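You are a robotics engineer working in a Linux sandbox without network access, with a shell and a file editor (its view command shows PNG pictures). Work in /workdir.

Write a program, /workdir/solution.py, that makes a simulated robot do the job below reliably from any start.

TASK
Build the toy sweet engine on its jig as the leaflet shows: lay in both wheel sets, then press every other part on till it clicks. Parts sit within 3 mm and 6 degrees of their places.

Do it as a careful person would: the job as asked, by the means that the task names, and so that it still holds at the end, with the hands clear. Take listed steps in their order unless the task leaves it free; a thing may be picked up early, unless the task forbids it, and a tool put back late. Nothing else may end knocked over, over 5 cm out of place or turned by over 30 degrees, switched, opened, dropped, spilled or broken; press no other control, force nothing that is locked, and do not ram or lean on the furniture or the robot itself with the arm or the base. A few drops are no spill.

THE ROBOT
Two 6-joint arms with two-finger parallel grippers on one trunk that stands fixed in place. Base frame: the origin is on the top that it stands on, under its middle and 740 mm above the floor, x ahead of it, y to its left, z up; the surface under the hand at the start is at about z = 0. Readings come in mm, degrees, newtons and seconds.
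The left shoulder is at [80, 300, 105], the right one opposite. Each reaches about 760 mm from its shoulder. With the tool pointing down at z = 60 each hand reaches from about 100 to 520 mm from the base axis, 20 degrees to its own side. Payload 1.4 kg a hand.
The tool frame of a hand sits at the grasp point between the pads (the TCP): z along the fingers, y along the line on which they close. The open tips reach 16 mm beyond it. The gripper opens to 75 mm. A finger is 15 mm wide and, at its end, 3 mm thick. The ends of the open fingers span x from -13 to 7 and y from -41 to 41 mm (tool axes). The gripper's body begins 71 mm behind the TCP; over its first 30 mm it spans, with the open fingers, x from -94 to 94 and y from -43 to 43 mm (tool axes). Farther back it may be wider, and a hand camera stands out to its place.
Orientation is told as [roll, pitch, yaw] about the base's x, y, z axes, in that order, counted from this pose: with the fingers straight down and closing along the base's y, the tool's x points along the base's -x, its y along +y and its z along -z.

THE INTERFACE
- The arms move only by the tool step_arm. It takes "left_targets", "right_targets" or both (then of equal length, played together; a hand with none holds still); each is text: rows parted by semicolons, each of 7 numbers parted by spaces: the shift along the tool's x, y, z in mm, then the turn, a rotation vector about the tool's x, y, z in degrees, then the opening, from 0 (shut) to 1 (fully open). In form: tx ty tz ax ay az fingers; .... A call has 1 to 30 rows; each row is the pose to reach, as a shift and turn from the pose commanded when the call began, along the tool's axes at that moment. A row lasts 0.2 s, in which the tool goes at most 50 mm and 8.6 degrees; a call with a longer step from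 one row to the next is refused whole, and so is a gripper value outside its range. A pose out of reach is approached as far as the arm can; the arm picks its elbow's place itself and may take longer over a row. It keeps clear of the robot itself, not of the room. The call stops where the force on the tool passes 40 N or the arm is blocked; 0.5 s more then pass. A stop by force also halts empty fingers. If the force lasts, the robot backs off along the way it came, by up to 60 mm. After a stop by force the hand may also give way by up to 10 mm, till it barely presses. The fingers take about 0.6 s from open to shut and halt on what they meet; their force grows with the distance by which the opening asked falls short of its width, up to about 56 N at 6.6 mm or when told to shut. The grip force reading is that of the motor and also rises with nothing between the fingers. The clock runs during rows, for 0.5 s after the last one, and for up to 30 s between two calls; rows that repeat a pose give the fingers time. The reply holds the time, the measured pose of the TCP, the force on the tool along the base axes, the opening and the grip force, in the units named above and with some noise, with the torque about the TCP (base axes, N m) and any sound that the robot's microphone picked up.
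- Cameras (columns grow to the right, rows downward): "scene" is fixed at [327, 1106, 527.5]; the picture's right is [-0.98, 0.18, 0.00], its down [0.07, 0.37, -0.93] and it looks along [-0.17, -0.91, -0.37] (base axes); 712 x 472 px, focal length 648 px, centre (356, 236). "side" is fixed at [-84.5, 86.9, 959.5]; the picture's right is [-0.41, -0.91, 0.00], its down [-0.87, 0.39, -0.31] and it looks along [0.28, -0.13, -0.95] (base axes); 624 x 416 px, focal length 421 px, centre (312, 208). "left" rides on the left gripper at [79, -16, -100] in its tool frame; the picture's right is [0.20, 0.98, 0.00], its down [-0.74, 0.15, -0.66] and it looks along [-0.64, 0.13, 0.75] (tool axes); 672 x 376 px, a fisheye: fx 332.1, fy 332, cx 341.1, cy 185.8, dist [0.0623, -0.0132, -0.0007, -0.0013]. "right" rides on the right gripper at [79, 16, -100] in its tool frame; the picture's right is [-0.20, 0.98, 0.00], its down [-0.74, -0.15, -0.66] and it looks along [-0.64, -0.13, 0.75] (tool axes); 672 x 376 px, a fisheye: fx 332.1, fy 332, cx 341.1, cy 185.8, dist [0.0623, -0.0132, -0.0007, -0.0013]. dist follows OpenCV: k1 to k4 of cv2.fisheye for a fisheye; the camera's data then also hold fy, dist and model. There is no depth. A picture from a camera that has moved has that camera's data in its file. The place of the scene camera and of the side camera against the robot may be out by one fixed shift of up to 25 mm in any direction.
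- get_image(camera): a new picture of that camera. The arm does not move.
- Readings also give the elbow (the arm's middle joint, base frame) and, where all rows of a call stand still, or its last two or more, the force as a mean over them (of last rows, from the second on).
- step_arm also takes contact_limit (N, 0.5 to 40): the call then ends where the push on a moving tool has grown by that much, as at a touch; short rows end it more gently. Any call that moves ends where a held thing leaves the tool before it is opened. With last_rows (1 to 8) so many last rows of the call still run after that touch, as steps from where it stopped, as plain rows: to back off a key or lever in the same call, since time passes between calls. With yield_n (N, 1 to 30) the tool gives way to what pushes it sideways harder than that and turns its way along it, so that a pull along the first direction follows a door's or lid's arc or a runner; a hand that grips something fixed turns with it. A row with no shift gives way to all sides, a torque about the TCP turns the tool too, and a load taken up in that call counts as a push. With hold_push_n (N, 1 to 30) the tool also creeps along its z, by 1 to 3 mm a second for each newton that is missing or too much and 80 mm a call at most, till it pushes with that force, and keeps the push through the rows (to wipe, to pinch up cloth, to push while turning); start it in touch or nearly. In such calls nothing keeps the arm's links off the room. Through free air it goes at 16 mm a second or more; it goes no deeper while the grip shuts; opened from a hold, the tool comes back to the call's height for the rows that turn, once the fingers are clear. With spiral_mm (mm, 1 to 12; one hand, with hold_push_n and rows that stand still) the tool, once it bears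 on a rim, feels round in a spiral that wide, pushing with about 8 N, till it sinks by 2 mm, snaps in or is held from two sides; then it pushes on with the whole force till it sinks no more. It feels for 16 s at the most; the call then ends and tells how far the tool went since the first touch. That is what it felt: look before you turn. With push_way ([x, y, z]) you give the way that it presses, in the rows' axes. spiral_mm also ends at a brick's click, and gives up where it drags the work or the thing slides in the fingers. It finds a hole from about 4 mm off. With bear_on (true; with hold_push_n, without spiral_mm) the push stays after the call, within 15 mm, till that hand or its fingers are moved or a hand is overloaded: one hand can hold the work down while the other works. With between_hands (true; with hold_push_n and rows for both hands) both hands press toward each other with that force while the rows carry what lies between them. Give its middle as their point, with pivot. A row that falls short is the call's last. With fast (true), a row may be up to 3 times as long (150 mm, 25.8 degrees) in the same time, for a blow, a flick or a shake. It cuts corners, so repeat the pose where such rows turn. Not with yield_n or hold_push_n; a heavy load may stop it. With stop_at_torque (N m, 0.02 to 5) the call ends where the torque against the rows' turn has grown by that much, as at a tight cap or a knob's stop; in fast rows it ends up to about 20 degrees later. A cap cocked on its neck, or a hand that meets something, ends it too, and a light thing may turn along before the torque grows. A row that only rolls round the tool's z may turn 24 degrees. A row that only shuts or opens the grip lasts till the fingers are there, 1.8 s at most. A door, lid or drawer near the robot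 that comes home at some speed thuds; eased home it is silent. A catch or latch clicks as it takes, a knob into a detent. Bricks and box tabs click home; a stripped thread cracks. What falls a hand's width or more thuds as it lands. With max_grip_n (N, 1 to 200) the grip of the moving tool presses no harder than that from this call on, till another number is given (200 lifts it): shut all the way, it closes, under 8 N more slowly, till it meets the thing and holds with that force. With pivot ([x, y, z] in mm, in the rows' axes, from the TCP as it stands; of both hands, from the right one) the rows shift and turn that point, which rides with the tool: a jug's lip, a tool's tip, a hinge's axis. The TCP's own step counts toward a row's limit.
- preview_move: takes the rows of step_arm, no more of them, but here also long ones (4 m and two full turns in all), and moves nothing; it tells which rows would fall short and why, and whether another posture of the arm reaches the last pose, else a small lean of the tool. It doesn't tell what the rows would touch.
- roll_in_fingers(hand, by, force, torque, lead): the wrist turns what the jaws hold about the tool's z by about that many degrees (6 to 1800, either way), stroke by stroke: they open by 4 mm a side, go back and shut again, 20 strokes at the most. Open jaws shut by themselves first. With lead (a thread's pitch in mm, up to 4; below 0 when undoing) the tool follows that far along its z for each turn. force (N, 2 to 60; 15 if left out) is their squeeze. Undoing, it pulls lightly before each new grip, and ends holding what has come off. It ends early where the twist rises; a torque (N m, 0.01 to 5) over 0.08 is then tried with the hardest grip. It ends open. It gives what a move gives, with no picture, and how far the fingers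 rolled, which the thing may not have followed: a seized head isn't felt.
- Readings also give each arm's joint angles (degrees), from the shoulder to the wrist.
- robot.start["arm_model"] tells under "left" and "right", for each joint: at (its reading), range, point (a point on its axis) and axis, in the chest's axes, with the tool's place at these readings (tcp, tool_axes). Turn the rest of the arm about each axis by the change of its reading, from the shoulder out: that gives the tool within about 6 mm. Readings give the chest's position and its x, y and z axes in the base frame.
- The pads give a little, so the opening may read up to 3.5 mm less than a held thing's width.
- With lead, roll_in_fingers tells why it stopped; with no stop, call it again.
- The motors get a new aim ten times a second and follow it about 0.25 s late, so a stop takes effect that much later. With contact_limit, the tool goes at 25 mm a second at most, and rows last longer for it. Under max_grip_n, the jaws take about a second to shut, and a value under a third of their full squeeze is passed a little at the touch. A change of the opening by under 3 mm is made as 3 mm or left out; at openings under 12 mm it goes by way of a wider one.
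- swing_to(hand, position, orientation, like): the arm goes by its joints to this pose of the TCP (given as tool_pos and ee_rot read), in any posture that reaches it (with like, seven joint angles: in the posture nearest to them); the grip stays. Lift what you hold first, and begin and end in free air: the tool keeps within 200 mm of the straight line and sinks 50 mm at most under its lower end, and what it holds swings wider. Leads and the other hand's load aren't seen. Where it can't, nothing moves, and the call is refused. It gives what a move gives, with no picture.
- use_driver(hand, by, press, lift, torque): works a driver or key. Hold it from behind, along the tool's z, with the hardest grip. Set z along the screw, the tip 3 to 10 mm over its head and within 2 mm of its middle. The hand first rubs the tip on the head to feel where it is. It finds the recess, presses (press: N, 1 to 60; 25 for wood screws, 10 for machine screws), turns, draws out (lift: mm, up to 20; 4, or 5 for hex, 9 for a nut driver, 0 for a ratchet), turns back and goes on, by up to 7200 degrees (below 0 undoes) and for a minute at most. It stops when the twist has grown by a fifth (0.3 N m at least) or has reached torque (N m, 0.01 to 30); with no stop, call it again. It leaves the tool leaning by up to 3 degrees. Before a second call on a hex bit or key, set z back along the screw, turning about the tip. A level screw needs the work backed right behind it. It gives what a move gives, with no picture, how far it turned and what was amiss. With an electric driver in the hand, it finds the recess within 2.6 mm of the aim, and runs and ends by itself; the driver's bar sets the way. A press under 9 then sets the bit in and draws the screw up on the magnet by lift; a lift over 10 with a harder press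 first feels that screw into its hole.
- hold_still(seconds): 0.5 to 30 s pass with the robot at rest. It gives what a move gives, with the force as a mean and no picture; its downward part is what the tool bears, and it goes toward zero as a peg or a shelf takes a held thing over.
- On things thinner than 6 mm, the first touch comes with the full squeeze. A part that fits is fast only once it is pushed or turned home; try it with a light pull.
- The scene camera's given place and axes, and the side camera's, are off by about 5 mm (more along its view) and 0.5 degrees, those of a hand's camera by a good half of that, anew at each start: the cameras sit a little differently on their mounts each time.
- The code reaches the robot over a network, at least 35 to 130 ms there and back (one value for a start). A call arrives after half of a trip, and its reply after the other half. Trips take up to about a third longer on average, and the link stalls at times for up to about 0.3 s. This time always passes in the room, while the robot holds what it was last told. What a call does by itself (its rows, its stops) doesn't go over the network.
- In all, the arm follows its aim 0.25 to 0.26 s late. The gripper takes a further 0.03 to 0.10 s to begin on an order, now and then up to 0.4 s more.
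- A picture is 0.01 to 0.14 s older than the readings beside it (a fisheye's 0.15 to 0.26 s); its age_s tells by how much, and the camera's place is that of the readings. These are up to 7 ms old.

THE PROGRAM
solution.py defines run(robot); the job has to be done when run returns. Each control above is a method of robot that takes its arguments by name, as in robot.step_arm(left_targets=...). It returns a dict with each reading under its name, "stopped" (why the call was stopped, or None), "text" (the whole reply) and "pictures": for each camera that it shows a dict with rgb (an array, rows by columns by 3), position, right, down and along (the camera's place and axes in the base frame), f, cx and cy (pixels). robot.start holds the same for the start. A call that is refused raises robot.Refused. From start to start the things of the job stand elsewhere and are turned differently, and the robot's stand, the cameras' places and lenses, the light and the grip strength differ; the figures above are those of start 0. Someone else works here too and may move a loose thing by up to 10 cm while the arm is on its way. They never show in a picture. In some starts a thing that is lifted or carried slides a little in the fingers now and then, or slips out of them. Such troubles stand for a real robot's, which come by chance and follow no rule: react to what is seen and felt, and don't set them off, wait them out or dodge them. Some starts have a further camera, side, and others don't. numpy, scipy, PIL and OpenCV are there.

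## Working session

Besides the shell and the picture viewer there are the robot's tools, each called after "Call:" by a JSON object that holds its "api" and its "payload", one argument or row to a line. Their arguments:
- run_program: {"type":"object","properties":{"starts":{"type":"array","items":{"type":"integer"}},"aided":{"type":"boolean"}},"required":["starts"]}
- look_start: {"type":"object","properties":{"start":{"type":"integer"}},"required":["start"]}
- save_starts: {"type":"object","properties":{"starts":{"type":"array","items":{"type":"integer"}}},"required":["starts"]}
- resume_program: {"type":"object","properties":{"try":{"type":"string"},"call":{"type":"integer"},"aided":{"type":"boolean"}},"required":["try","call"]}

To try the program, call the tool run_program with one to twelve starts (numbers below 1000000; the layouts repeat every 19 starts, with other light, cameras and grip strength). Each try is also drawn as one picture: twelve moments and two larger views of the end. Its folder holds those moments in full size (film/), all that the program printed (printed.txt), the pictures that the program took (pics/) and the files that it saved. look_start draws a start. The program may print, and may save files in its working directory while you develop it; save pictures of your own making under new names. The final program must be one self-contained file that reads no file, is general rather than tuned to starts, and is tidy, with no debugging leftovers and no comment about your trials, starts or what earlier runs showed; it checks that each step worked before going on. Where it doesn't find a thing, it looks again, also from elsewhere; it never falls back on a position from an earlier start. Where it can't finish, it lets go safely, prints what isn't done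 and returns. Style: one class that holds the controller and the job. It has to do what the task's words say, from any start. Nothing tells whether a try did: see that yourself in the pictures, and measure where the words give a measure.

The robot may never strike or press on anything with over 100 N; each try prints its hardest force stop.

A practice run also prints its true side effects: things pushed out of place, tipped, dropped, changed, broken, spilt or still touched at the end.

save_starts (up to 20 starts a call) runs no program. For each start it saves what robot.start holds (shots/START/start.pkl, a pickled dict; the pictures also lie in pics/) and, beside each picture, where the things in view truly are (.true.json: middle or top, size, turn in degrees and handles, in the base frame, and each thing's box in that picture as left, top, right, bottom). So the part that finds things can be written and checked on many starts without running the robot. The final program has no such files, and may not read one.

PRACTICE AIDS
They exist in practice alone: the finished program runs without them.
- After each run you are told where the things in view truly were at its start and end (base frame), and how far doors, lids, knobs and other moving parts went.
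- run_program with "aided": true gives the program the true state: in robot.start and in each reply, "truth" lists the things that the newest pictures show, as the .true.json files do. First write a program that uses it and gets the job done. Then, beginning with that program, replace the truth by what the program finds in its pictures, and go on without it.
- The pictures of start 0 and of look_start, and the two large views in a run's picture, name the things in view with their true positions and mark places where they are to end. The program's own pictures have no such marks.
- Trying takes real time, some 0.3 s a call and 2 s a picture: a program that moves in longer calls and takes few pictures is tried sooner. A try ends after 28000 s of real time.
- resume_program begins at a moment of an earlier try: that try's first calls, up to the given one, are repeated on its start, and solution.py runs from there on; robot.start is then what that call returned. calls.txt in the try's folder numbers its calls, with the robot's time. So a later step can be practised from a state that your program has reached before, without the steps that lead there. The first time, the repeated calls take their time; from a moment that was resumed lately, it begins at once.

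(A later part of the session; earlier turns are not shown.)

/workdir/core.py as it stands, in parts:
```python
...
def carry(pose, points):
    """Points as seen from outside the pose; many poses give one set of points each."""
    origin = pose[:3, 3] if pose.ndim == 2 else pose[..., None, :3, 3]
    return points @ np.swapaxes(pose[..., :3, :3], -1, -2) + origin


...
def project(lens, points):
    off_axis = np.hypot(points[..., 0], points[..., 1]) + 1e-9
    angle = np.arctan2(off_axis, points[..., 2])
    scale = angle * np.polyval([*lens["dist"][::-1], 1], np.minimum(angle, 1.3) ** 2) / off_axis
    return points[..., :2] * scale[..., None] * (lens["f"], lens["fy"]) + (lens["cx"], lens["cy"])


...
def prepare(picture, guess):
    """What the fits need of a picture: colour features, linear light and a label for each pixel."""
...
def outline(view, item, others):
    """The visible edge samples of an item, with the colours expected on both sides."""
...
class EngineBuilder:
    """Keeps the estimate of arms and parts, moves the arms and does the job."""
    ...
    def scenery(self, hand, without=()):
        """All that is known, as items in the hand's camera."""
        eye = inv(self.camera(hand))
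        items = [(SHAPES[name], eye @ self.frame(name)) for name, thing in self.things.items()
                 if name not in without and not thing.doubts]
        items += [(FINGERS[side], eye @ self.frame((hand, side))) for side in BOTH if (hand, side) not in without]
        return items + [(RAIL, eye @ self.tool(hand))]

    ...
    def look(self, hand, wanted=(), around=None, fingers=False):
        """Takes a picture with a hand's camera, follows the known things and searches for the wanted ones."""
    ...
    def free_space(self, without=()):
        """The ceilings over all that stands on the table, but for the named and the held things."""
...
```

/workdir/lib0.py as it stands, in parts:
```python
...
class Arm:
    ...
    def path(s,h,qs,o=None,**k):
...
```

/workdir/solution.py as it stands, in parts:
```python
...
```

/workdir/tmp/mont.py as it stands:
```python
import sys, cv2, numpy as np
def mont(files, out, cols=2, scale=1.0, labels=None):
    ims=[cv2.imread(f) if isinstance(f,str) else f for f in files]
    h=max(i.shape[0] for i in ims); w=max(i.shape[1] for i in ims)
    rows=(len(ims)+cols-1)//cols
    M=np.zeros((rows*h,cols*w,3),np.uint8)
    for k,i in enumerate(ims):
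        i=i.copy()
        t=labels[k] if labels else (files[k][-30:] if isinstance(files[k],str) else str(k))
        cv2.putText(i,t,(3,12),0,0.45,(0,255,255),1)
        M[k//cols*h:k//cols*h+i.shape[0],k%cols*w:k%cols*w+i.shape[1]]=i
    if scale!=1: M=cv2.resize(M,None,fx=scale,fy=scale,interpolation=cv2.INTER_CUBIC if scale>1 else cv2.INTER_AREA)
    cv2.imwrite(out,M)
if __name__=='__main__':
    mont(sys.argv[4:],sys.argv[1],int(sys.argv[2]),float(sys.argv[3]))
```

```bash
                for row, (hand, k) in enumerate(nodes):
                    turning = sum(rests[other][k] is not None for other in faces) > 1
                    if rests[face][k] and (turning or k % 3 == 0 or np.isfinite(onward[row])):
                        stages[face][row] = (rests[face][k].cost + np.repeat(crowded, 24) / 2
                                             + costs(hand, places @ rests[face][k].pose, holds[k]))
            for face in faces * 4:
                level = np.array([rests[face][k] is not None and not rests[face][k].lean for _, k in nodes])
                remaining = (stages[face][level] + onward[level, None]).min(0, initial=np.inf)
                order = len(symmetries(kind, kind.faces[face]))
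                remaining = np.tile(remaining.reshape(len(spots), order, 24 // order).min(1), order).ravel()
                totals = stages[face] + remaining + REGRASP_COST
                for row in np.flatnonzero(totals.min(1, initial=np.inf) < onward):
                    best = totals[row].argmin()
                    onward[row], goals[row] = totals[row, best], (face, places[best] @ rests[face][nodes[row][1]].pose)
        totals = taking + onward[:, None]
        if not np.isfinite(totals.min()):
            return None
        row, variant = np.unravel_index(totals.argmin(), totals.shape)
        thing.rest = thing.rest @ inv(start) @ starts[variant]
        return Record(hand=nodes[row][0], hold=holds[nodes[row][1]], face=goals[row][0], pose=goals[row][1], cost=totals.min())

    def viewpoints(self, hand, target, distance, space):
        """Postures that show a point well, each with its cost and the camera's bearing."""
        mount = self.arms[hand].mount
        sight = np.array([-np.sin(np.radians(24)), -mount[1, 3] / distance, np.cos(np.radians(24))])
        yaw, pitch, roll = lattice(np.arange(0, 360, 15), (-30, -15, 0, 15), (-25, 0, 25)).T
        tools = shift(*target) @ turn("z", yaw) @ turn("y", pitch) @ turn("x", roll) @ DOWN @ shift(*-(mount[:3, 3] + distance * sight))
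        costs = self.pose_costs(hand, tools, 75, space) + 0.02 * tilt_of(tools) + crowding(space, tools, hand_points(75)[0], BODY_MARGINS)
        return self.joints_for(hand, tools), costs, yaw

    def inspect(self, hand, target, count, wanted=(), distance=200, until=lambda: False):
        """Looks at a point from several sides; gives the number of pictures taken."""
        self.park(HANDS[1 - HANDS.index(hand)])
        space, taken = self.free_space(), 0
        postures, costs, bearings = self.viewpoints(hand, target, distance, space)
        costs += 0.004 * np.abs(postures - self.arms[hand].q).max(1)
        for _ in range(count + 2):
            best = costs.argmin()
            if taken == count or costs[best] > 100 or (taken and until()):
                break
            if self.travel(hand, postures[best], space):
                self.carve(self.look(hand, wanted, target))
                taken += 1
            costs += 4 * np.exp(-((bearings - bearings[best] + 180) % 360 - 180) ** 2 / 50 ** 2)
        return taken

    def survey(self):
        """Sweeps both cameras over the table from high up, finds the parts and maps what else stands there."""
        sweeps = []
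        for hand in HANDS:
            arm, side = self.arms[hand], SIDE[hand]
            self.park(HANDS[1 - HANDS.index(hand)])
            self.park(hand)
            arm.opening = 0.1
            for azimuth, roll in ((-70, 1), (-35, 1), (0, 1), (35, 1), (0, -1), (-40, -1), (-75, -1), (-110, -1)):
                posture = np.array([side * (azimuth + 35) if roll > 0 else side * (azimuth + 10), -12, 97, 84, side * roll * 27, -side * roll * 88])
                if self.allowed(hand, [posture]) and not self.glide(hand, [posture])["cut"]:
                    wanted = [name for name in KINDS if name not in self.things or self.things[name].parent is None]
                    sweeps.append((self.look(hand, wanted), copy.copy(arm)))
            self.glide(hand, [np.array([25 * side, -25, 85, 85, 0, 0.0])])
        return sweeps

    def map_table(self, sweeps):
        """Carves the free space anew from earlier pictures, with the calibration as it now stands."""
        arms, self.votes[:] = dict(self.arms), False
        for view, arm in sweeps:
            self.arms[view.hand] = arm
            self.carve(view)
        self.arms = arms

E
cd /workdir && sed -i 's/^from types import SimpleNamespace as Record/import copy\nfrom types import SimpleNamespace as Record/' src/a_geometry.py && sed -i 's/^BELIEVED = 0.5/BELIEVED = 0.5\nPULSE_SCATTER = np.array([0.06, 0.22, 0.22, 0.12, 0.18, 0.12])\nREGRASP_COST = 4/' src/e_belief.py
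cat > src/h_job.py <<'E'
    # ------------------------------------------------------------ the job

    def begin(self):
        """Calibrates the cameras against the fingers, surveys the table and calibrates the arms at the jig."""
        for hand in HANDS:
            self.look(hand, fingers=True)
            self.glide(hand, [raised(self.arms[hand].q, np.array(50.0), 90), np.array([25 * SIDE[hand], -25, 85, 85, 0, 0.0])])
        sweeps = self.survey()
        self.map_table(sweeps)
        return sweeps


def run(robot):
    EngineBuilder(robot).begin()
E
cat > mk.sh <<'E'
#!/bin/sh
cd /workdir; cat src/[a-h]_*.py > core.py; cat core.py src/dev.py $1 > solution.py; python3 -c "import ast;ast.parse(open('solution.py').read())"
E
chmod +x mk.sh
cat > src/dev.py <<'E'


# ================================================================ development harness
import pickle, time, zlib, traceback
np.set_printoptions(suppress=True, linewidth=220, precision=2)
TRUE = {'engine deck': 'deck', 'cab roof': 'roof', 'engine cab': 'cab', 'coal bunker': 'bunker', 'sweet-filled boiler': 'boiler',
        'engine chimney': 'chimney', 'steam dome': 'dome', 'wheel set': 'wheels', 'engine chassis': 'chassis'}


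class Tap:
    def __init__(s, robot):
        s.robot, s.start, s.Refused, s.n, s.pics, s.log, s.truth, s.last = robot, robot.start, robot.Refused, 0, 0, [], [], None

    def __getattr__(s, name):
        def call(**k):
            r = getattr(s.robot, name)(**k); s.n += 1
            if name == 'get_image':
                s.pics += 1; s.truth = r.get('truth', []); s.picture = r['pictures'][k['camera']]
            else:
                s.log.append((s.n, name, k, {a: b for a, b in r.items() if a not in ('pictures', 'truth')}))
                if name != 'preview_move': s.last = r
                odd = {a: b for a, b in r.items() if b and not a.startswith(('left_', 'right_', 'chest', 'time_s', 'text', 'pictures', 'truth', 'taken')) and 'joints allow' not in a}
                if odd and name != 'preview_move': print('   #%d' % s.n, odd)
                if name == 'preview_move' and 'fall short' in r['text']: print('   #%d preview:' % s.n, r['text'][:160].replace('\n', ' '))
            return r
        return call


class Dev(EngineBuilder):
    quiet = False

    def __init__(s, robot):
        s.looks, s.moves, s.t0 = [], [], time.time()
        super().__init__(Tap(robot))

    def snap(s):
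        return copy.deepcopy(dict(state=s.state, covariance=s.covariance, things=s.things, arms=s.arms))

    def look(s, hand, wanted=(), around=None, fingers=False):
        before = s.snap(); t = time.process_time()
        v = super().look(hand, wanted, around, fingers)
        s.looks.append(dict(n=s.robot.n, hand=hand, wanted=list(wanted), around=around, fingers=fingers, picture=s.robot.picture, truth=s.robot.truth, before=before, after=s.snap()))
        if not s.quiet:
            print('  look %d #%d %s %.1fs' % (len(s.looks) - 1, s.robot.n, hand[0], time.process_time() - t),
                  ' '.join('%s:%.2f%s' % (n[:5], f.merit, '' if f.shown > .55 else '(%.1f)' % f.shown) for n, f in v.fits.items()),
                  '| new', [n for n in s.things if n not in before['things'] or not np.allclose(before['things'][n].anchor, s.things[n].anchor)])
        return v

    def send(s, hand, aims, loaded=False, **k):
        a = s.arms[hand]; b = (a.q.copy(), a.aim.copy(), a.friction.copy())
        r = super().send(hand, aims, loaded, **k)
        s.moves.append((s.robot.n, hand, b, np.array(aims), loaded, k, a.q.copy(), a.aim.copy(), r[hand + '_force']))
        return r

    def report(s):
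        for n, t in s.things.items():
            T = s.frame(n); print('   %-13s on %-8s face %d merit %.2f doubts %d' % (n, t.parent, t.face, t.merit, t.doubts), carry(T, SHAPES[n].centre).round(1), 'yaw %.1f' % np.degrees(np.arctan2(T[1, 0], T[0, 0])),
                                  'sd', np.sqrt(np.diag(s.covariance)[s.block[n]]))
        for h in HANDS: print('   ', h, {k: v.round(2).tolist() for k, v in vars(s.errors(h)).items() if k != 'wander'}, 'fric', s.arms[h].friction)

    def checkpoint(s, tag):
        d = s.snap(); d['votes'] = np.packbits(s.votes); d['extra'] = {k: v for k, v in vars(s).items() if k in ('done', 'sweeps_')}
        pickle.dump(d, open('cp_%d.pkl' % s.robot.n, 'wb')); print('== checkpoint', tag, 'call', s.robot.n, 'real %.0fs' % (time.time() - s.t0))

    def restore(s, path):
        d = pickle.load(open(path, 'rb')); s.votes = np.unpackbits(d.pop('votes'))[:s.votes.size].reshape(s.votes.shape).astype(bool); vars(s).update(d.pop('extra')); vars(s).update(d)

    def dump(s):
        pickle.dump(dict(looks=s.looks, moves=s.moves, calls=s.robot.log, votes=np.packbits(s.votes)), open('log.pkl', 'wb'))
        print('calls', s.robot.n, 'pictures', s.robot.pics, 'real %.0fs cpu %.0fs' % (time.time() - s.t0, time.process_time()))


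def run(robot):
    b = Dev(robot)
    try:
        experiment(b)
    except Exception:
        traceback.print_exc(file=__import__('sys').stdout)
    b.dump()
E
cat > tmp/e1.py <<'E'


def experiment(b):
    sweeps = b.begin(); b.report()
    for h in HANDS:
        print('inspect', h, b.inspect(h, b.frame('chassis')[:3, 3] + [0, 0, 20], 4))
    b.park('right'); b.map_table(sweeps); b.report(); b.checkpoint('surveyed')
E
./mk.sh tmp/e1.py
```

```text
(no output)
```

Call:
{"api": "run_program", "payload": {
  "starts": [9],
  "aided": true
}}

```text
start 9: the program ran to its end; ended at 112 s after 69 calls; force stops 0; side effects: none; picture: runs/008_start9/film.png
truly, at the start (base frame, mm): wheel set middle [221.0, 199.0, 14.0], turned -82.0 degrees; wheel set middle [311.0, 214.0, 14.0], turned -108.0 degrees; engine deck middle [408.0, 28.0, 8.0], turned 93.0 degrees; sweet-filled boiler middle [249.0, -213.0, 15.0], turned -133.0 degrees; engine cab middle [164.0, -47.0, 16.0], turned 123.0 degrees; cab roof middle [377.0, -91.0, 7.0], turned 81.0 degrees; coal bunker middle [325.0, 89.0, 11.0], turned 67.0 degrees; engine chimney middle [118.0, -147.0, 9.0], turned -2.0 degrees; steam dome middle [164.0, 123.0, 8.0], turned -172.0 degrees; hopper lid middle [421.0, 344.0, 15.0], turned -86.0 degrees; straw magazine middle [279.0, 293.0, 32.0], turned 4.0 degrees; spill pan middle [283.0, 369.0, 9.0], turned 4.0 degrees; filling nozzle middle [399.0, 458.0, 20.0], turned -86.0 degrees; filling nozzle middle [353.0, 454.0, 20.0], turned -86.0 degrees; filling nozzle middle [307.0, 451.0, 20.0], turned -86.0 degrees; nozzle drying block middle [307.0, 451.0, 12.0], turned 4.0 degrees
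truly, at the end (base frame, mm): wheel set middle [221.0, 199.0, 14.0], turned -82.0 degrees; wheel set middle [311.0, 214.0, 14.0], turned -108.0 degrees; engine deck middle [408.0, 28.0, 8.0], turned 93.0 degrees; sweet-filled boiler middle [249.0, -213.0, 15.0], turned -133.0 degrees; engine cab middle [164.0, -47.0, 16.0], turned 123.0 degrees; cab roof middle [377.0, -91.0, 7.0], turned 81.0 degrees; coal bunker middle [325.0, 89.0, 11.0], turned 67.0 degrees; engine chimney middle [118.0, -147.0, 9.0], turned -2.0 degrees; steam dome middle [164.0, 123.0, 8.0], turned -172.0 degrees; filling nozzle middle [261.0, 447.0, 20.0], turned -86.0 degrees; filling nozzle middle [307.0, 451.0, 20.0], turned -86.0 degrees; straw magazine middle [279.0, 293.0, 32.0], turned 4.0 degrees; spill pan middle [283.0, 369.0, 9.0], turned 4.0 degrees; nozzle drying block middle [307.0, 451.0, 12.0], turned 4.0 degrees; filling nozzle middle [353.0, 454.0, 20.0], turned -86.0 degrees; filling nozzle middle [399.0, 458.0, 20.0], turned -86.0 degrees
0.4) | new []
   #59 preview: right hand would fall short: row 17, 18, 19, 20 (row 17: joint 6 at its end (1 is at the shoulder); short by 4.0 mm and 149.0 degrees; another posture of the ar
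   #60 preview: right hand would fall short: row 17, 18, 19, 20 (row 17: joint 6 at its end (1 is at the shoulder); short by 4.0 mm and 149.0 degrees; another posture of the ar
   #61 preview: right hand would fall short: row 17, 18, 19, 20 (row 17: joint 6 at its end (1 is at the shoulder); short by 4.0 mm and 149.0 degrees; another posture of the ar
  look 16 #64 r 0.2s deck:0.83(0.3) bunke:0.92 roof:0.85 chass:0.88 jig:0.70 boile:0.44 | new []
  look 17 #67 r 0.3s deck:0.70 bunke:0.89 dome:0.39 cab:0.32 chass:0.73 jig:0.84(0.3) | new []
inspect right 4
   deck          on None     face 0 merit 0.71 doubts 0 [405.9  31.8   7.3] yaw 93.2 sd [3.27 3.76 0.24 0.2  0.22 0.42]
   bunker        on None     face 1 merit 0.86 doubts 0 [323.1  92.3  10.3] yaw -122.8 sd [3.32 3.52 0.23 0.28 0.28 0.64]
   roof          on None     face 0 merit 0.83 doubts 0 [376.3 -88.    6.6] yaw 80.7 sd [3.31 3.67 0.24 0.27 0.27 0.57]
   dome          on None     face 1 merit 0.44 doubts 1 [161.7 125.3   7.5] yaw 101.0 sd [3.37 3.29 0.29 0.3  0.3  4.8 ]
   chimney       on None     face 1 merit 0.72 doubts 0 [ 117.7 -145.4    8.8] yaw -91.8 sd [3.39 3.25 0.27 0.3  0.3  1.62]
   cab           on None     face 1 merit 0.48 doubts 1 [162.2 -44.6  15.9] yaw 123.4 sd [3.26 3.27 0.24 0.26 0.26 0.58]
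   chassis       on None     face 0 merit 0.79 doubts 0 [252.6  30.4  24.1] yaw -85.3 sd [3.26 3.36 0.2  0.12 0.16 0.38]
   jig           on chassis  face 0 merit 0.70 doubts 0 [253.   26.   10.4] yaw -85.3 sd [0.14 0.1  0.14 0.09 0.09 0.11]
   boiler        on None     face 1 merit 0.48 doubts 0 [ 248.6 -210.8   14.9] yaw -132.6 sd [3.51 3.37 0.26 0.27 0.27 0.58]
    left {'offset': [0.13, 0.03, 0.05, 1.33, -0.85, 1.92], 'flex': [-0.0, 0.05, 0.05, 0.8, 1.08, 0.0], 'play': [0.17, 0.09, 0.03, 0.16, 0.2, 0.31], 'stand': [2.37, -0.04, -0.09, 0.04, -0.59, 0.0], 'camera': [-0.88, -3.5, -6.06, -0.1, 0.17, 0.34]} fric [0.39 0.95 0.93 0.91 0.86 0.92]
    right {'offset': [0.2, -0.02, -0.11, -0.9, -0.81, 1.91], 'flex': [-0.0, 0.05, 0.05, 0.6, 1.14, 0.0], 'play': [0.12, 0.08, 0.06, 0.11, 0.17, 0.28], 'stand': [-2.18, -0.91, 1.56, -0.09, -0.63, 0.0], 'camera': [-1.12, 3.17, 1.84, -0.09, 0.17, 0.23]} fric [0.39 1.01 1.06 0.89 0.82 0.94]
== checkpoint surveyed call 69 real 104s
calls 69 pictures 18 real 104s cpu 19s
```

```bash
cd /workdir
cut -c1-230 runs/008_start9/printed.txt | head -60
cat > tmp/dv.py <<'E'
import sys; sys.path[:0]=['/workdir','/workdir/tmp']
import pickle,glob,copy,time
import core
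from core import *
from mont import mont
np.set_printoptions(suppress=True,linewidth=220,precision=2)
def load(n):
    return pickle.load(open(glob.glob('/workdir/runs/%03d_*/log.pkl'%n)[0],'rb'))
class Fake:
    Refused=ValueError
    def __init__(s): s.start=pickle.load(open('/workdir/shots/0/start.pkl','rb')); s.picture=None
    def get_image(s,camera): return {'pictures':{camera:s.picture}}
def builder(snap=None):
    b=EngineBuilder(Fake())
    if snap: vars(b).update(copy.deepcopy(snap))
    return b
def redo(L,b=None,wanted=None):
    if b is None: b=builder(L['before'])
    b.robot.picture=L['picture']
    return b,b.look(L['hand'],L['wanted'] if wanted is None else wanted,L['around'],L['fingers'])
def overlay(L,b=None,Z=2,gamma=.7,crop=None):
    b=b or builder(L['after']); V=prepare(L['picture'],None)
    im=cv2.resize((255*(L['picture']['rgb'][:,:,::-1]/255.)**gamma).astype(np.uint8),None,fx=Z,fy=Z,interpolation=cv2.INTER_CUBIC)
    for t in b.things.values(): t.doubts=0
    it=b.scenery(L['hand'])
    for k in range(len(it)-1):
        e=outline(V,it[k],it[:k]+it[k+1:])
        for (u,v),p in zip(project(V.lens,carry(it[k][1],e.points)),e.plain): cv2.circle(im,(int((u+.5)*Z*4-2),int((v+.5)*Z*4-2)),2,(0,255,0) if p else (255,0,255),-1,cv2.LINE_AA,2)
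    if crop: im=im[int(crop[1]*Z):int(crop[3]*Z),int(crop[0]*Z):int(crop[2]*Z)]
    return np.ascontiguousarray(im)
def show(n,idx,cols=3,Z=1,**k):
    G=load(n); mont([overlay(G['looks'][i],Z=Z,**k) for i in idx],'/workdir/tmp/a.png',cols,1,[str(i) for i in idx])
def heightmap(b,f='/workdir/tmp/b.png'):
    H=b.free_space()[2]; im=cv2.applyColorMap((np.sqrt(H.clip(0,280)/280)*255).astype(np.uint8),cv2.COLORMAP_JET); im[H<0]=255
    cv2.imwrite(f,cv2.resize(np.ascontiguousarray(im[::-1,::-1]),None,fx=1.6,fy=1.6,interpolation=cv2.INTER_NEAREST))
E
python3 - <<'E'
import sys; sys.path[:0]=['/workdir/tmp']
from dv import *
show(8,range(2,14),Z=.95)
G=load(8); b=builder(G['looks'][-1]['after']); b.votes=np.unpackbits(G['votes'])[:b.votes.size].reshape(b.votes.shape).astype(bool); heightmap(b)
E
```

```text
  look 0 #1 l 0.1s  | new []
  look 1 #3 r 0.1s  | new []
  look 2 #7 l 2.0s  | new ['deck', 'bunker', 'roof', 'dome']
  look 3 #10 l 1.9s deck:0.53(0.4) bunke:0.50 dome:0.65 | new ['chimney']
  look 4 #13 l 1.6s dome:0.61 | new ['dome', 'cab']
  look 5 #16 l 1.1s dome:0.37 | new []
   #17 preview: left hand would fall short: row 16, 17, 18, 19, 20 (row 16: joint 4 at its end (1 is at the shoulder); short by 10.0 mm and 320.0 degrees; another posture of th
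   #18 preview: left hand would fall short: row 16, 17, 18, 19, 20, 21, 22, 23 (row 16: joint 6 at its end (1 is at the shoulder); short by 6.0 mm and 171.0 degrees; another po
   #19 preview: left hand would fall short: row 16 (row 16: joint 6 at its end (1 is at the shoulder); short by 6.0 mm and 196.0 degrees; another posture of the arm reaches the
   #20 preview: left hand would fall short: row 15 (row 15: joint 6 at its end (1 is at the shoulder); short by 9.0 mm and 218.0 degrees; another posture of the arm reaches the
  look 6 #24 r 3.0s deck:0.73 bunke:0.73 roof:0.92 chimn:0.02 cab:0.32 | new ['chimney', 'chassis', 'jig']
  look 7 #27 r 2.6s roof:0.71 chimn:0.88 cab:0.47 jig:0.91(0.3) | new ['roof', 'boiler']
  look 8 #30 r 0.9s chimn:0.69 cab:0.62 chass:0.79(0.1) jig:0.77(0.3) boile:0.35 | new []
  look 9 #33 r 0.8s chimn:0.66 boile:0.43 | new []
   #34 preview: right hand would fall short: row 16, 17, 18, 19, 20 (row 16: joint 4 at its end (1 is at the shoulder); short by 10.0 mm and 326.0 degrees; another posture of t
   #35 preview: right hand would fall short: row 16, 17, 18, 19, 20, 21, 22, 23 (row 16: joint 6 at its end (1 is at the shoulder); short by 6.0 mm and 171.0 degrees; another p
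   #36 preview: right hand would fall short: row 15 (row 15: joint 6 at its end (1 is at the shoulder); short by 8.0 mm and 198.0 degrees; another posture of the arm reaches th
   #37 preview: right hand would fall short: row 15 (row 15: joint 6 at its end (1 is at the shoulder); short by 8.0 mm and 217.0 degrees; another posture of the arm reaches th
   deck          on None     face 0 merit 0.69 doubts 0 [405.7  32.8   7.4] yaw 93.6 sd [3.52 4.03 0.29 0.29 0.29 0.59]
   bunker        on None     face 1 merit 0.65 doubts 0 [322.5  92.7  10.4] yaw -99.5 sd [3.52 3.68 0.3  0.3  0.3  1.81]
   roof          on None     face 0 merit 0.77 doubts 0 [376.  -87.3   6.5] yaw 80.4 sd [3.54 3.95 0.3  0.3  0.3  1.6 ]
   dome          on None     face 1 merit 0.60 doubts 0 [162.1 124.9   7.5] yaw 100.7 sd [ 3.64  3.53  0.3   0.3   0.3  12.84]
   chimney       on None     face 1 merit 0.72 doubts 0 [ 117.6 -145.4    8.8] yaw -91.6 sd [3.6  3.38 0.29 0.3  0.3  2.02]
   cab           on None     face 1 merit 0.54 doubts 0 [162.1 -44.6  15.9] yaw 123.4 sd [3.44 3.39 0.29 0.29 0.29 1.19]
   chassis       on None     face 0 merit 0.86 doubts 0 [252.2  31.   24. ] yaw -85.0 sd [3.45 3.49 0.29 0.26 0.28 0.59]
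   jig           on chassis  face 0 merit 0.50 doubts 0 [252.7  26.6  10.2] yaw -85.1 sd [0.37 0.35 0.29 0.1  0.1  0.36]
   boiler        on None     face 1 merit 0.46 doubts 0 [ 248.6 -210.8   15. ] yaw -132.2 sd [3.73 3.49 0.3  0.29 0.3  0.8 ]
    left {'offset': [-0.04, -0.19, -0.07, 1.36, -1.16, 1.49], 'flex': [-0.0, 0.04, 0.04, 0.96, 1.22, -0.0], 'play': [0.11, 0.05, 0.05, 0.14, 0.23, 0.46], 'stand': [1.9, -0.48, 1.33, -0.07, -0.21, -0.0], 'camera': [-0.73, -3.46, -5
    right {'offset': [0.26, -0.11, -0.12, -1.04, -0.78, 1.69], 'flex': [-0.0, 0.05, 0.04, 0.87, 1.19, 0.0], 'play': [0.07, 0.04, 0.06, 0.23, 0.21, 0.3], 'stand': [-1.61, -0.65, 1.13, -0.02, -0.46, 0.0], 'camera': [-0.95, 3.21, 1.5
  look 10 #41 l 0.7s deck:0.92 bunke:0.60(0.2) roof:0.84 dome:0.49 chass:0.82 jig:0.89 boile:0.30(0.3) | new []
  look 11 #45 l 0.4s roof:0.77 dome:0.32 chimn:0.00(0.0) cab:0.45(0.2) chass:0.77 jig:0.83(0.5) boile:0.59 | new []
  look 12 #48 l 0.4s deck:0.64 bunke:0.64 roof:0.79(0.4) chimn:0.69 cab:0.58 chass:0.79 jig:0.87(0.4) boile:0.00(0.0) | new []
  look 13 #51 l 0.2s deck:0.68 bunke:0.79 roof:0.71 dome:0.43 chass:0.70 jig:0.94(0.5) | new []
inspect left 4
  look 14 #55 r 0.3s deck:0.62 bunke:0.94 roof:0.89 dome:0.53 chass:0.78 jig:0.85(0.4) | new []
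  look 15 #58 r 0.5s deck:0.77 bunke:0.69 roof:0.00(0.0) chimn:0.73 cab:0.71 chass:0.85 jig:0.90(0.4) boile:0.57(0.4) | new []
   #59 preview: right hand would fall short: row 17, 18, 19, 20 (row 17: joint 6 at its end (1 is at the shoulder); short by 4.0 mm and 149.0 degrees; another posture of the ar
   #60 preview: right hand would fall short: row 17, 18, 19, 20 (row 17: joint 6 at its end (1 is at the shoulder); short by 4.0 mm and 149.0 degrees; another posture of the ar
   #61 preview: right hand would fall short: row 17, 18, 19, 20 (row 17: joint 6 at its end (1 is at the shoulder); short by 4.0 mm and 149.0 degrees; another posture of the ar
  look 16 #64 r 0.2s deck:0.83(0.3) bunke:0.92 roof:0.85 chass:0.88 jig:0.70 boile:0.44 | new []
  look 17 #67 r 0.3s deck:0.70 bunke:0.89 dome:0.39 cab:0.32 chass:0.73 jig:0.84(0.3) | new []
inspect right 4
   deck          on None     face 0 merit 0.71 doubts 0 [405.9  31.8   7.3] yaw 93.2 sd [3.27 3.76 0.24 0.2  0.22 0.42]
   bunker        on None     face 1 merit 0.86 doubts 0 [323.1  92.3  10.3] yaw -122.8 sd [3.32 3.52 0.23 0.28 0.28 0.64]
   roof          on None     face 0 merit 0.83 doubts 0 [376.3 -88.    6.6] yaw 80.7 sd [3.31 3.67 0.24 0.27 0.27 0.57]
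   dome          on None     face 1 merit 0.44 doubts 1 [161.7 125.3   7.5] yaw 101.0 sd [3.37 3.29 0.29 0.3  0.3  4.8 ]
   chimney       on None     face 1 merit 0.72 doubts 0 [ 117.7 -145.4    8.8] yaw -91.8 sd [3.39 3.25 0.27 0.3  0.3  1.62]
   cab           on None     face 1 merit 0.48 doubts 1 [162.2 -44.6  15.9] yaw 123.4 sd [3.26 3.27 0.24 0.26 0.26 0.58]
   chassis       on None     face 0 merit 0.79 doubts 0 [252.6  30.4  24.1] yaw -85.3 sd [3.26 3.36 0.2  0.12 0.16 0.38]
   jig           on chassis  face 0 merit 0.70 doubts 0 [253.   26.   10.4] yaw -85.3 sd [0.14 0.1  0.14 0.09 0.09 0.11]
   boiler        on None     face 1 merit 0.48 doubts 0 [ 248.6 -210.8   14.9] yaw -132.6 sd [3.51 3.37 0.26 0.27 0.27 0.58]
    left {'offset': [0.13, 0.03, 0.05, 1.33, -0.85, 1.92], 'flex': [-0.0, 0.05, 0.05, 0.8, 1.08, 0.0], 'play': [0.17, 0.09, 0.03, 0.16, 0.2, 0.31], 'stand': [2.37, -0.04, -0.09, 0.04, -0.59, 0.0], 'camera': [-0.88, -3.5, -6.06, -0
    right {'offset': [0.2, -0.02, -0.11, -0.9, -0.81, 1.91], 'flex': [-0.0, 0.05, 0.05, 0.6, 1.14, 0.0], 'play': [0.12, 0.08, 0.06, 0.11, 0.17, 0.28], 'stand': [-2.18, -0.91, 1.56, -0.09, -0.63, 0.0], 'camera': [-1.12, 3.17, 1.84,
== checkpoint surveyed call 69 real 104s
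calls 69 pictures 18 real 104s cpu 19s
```

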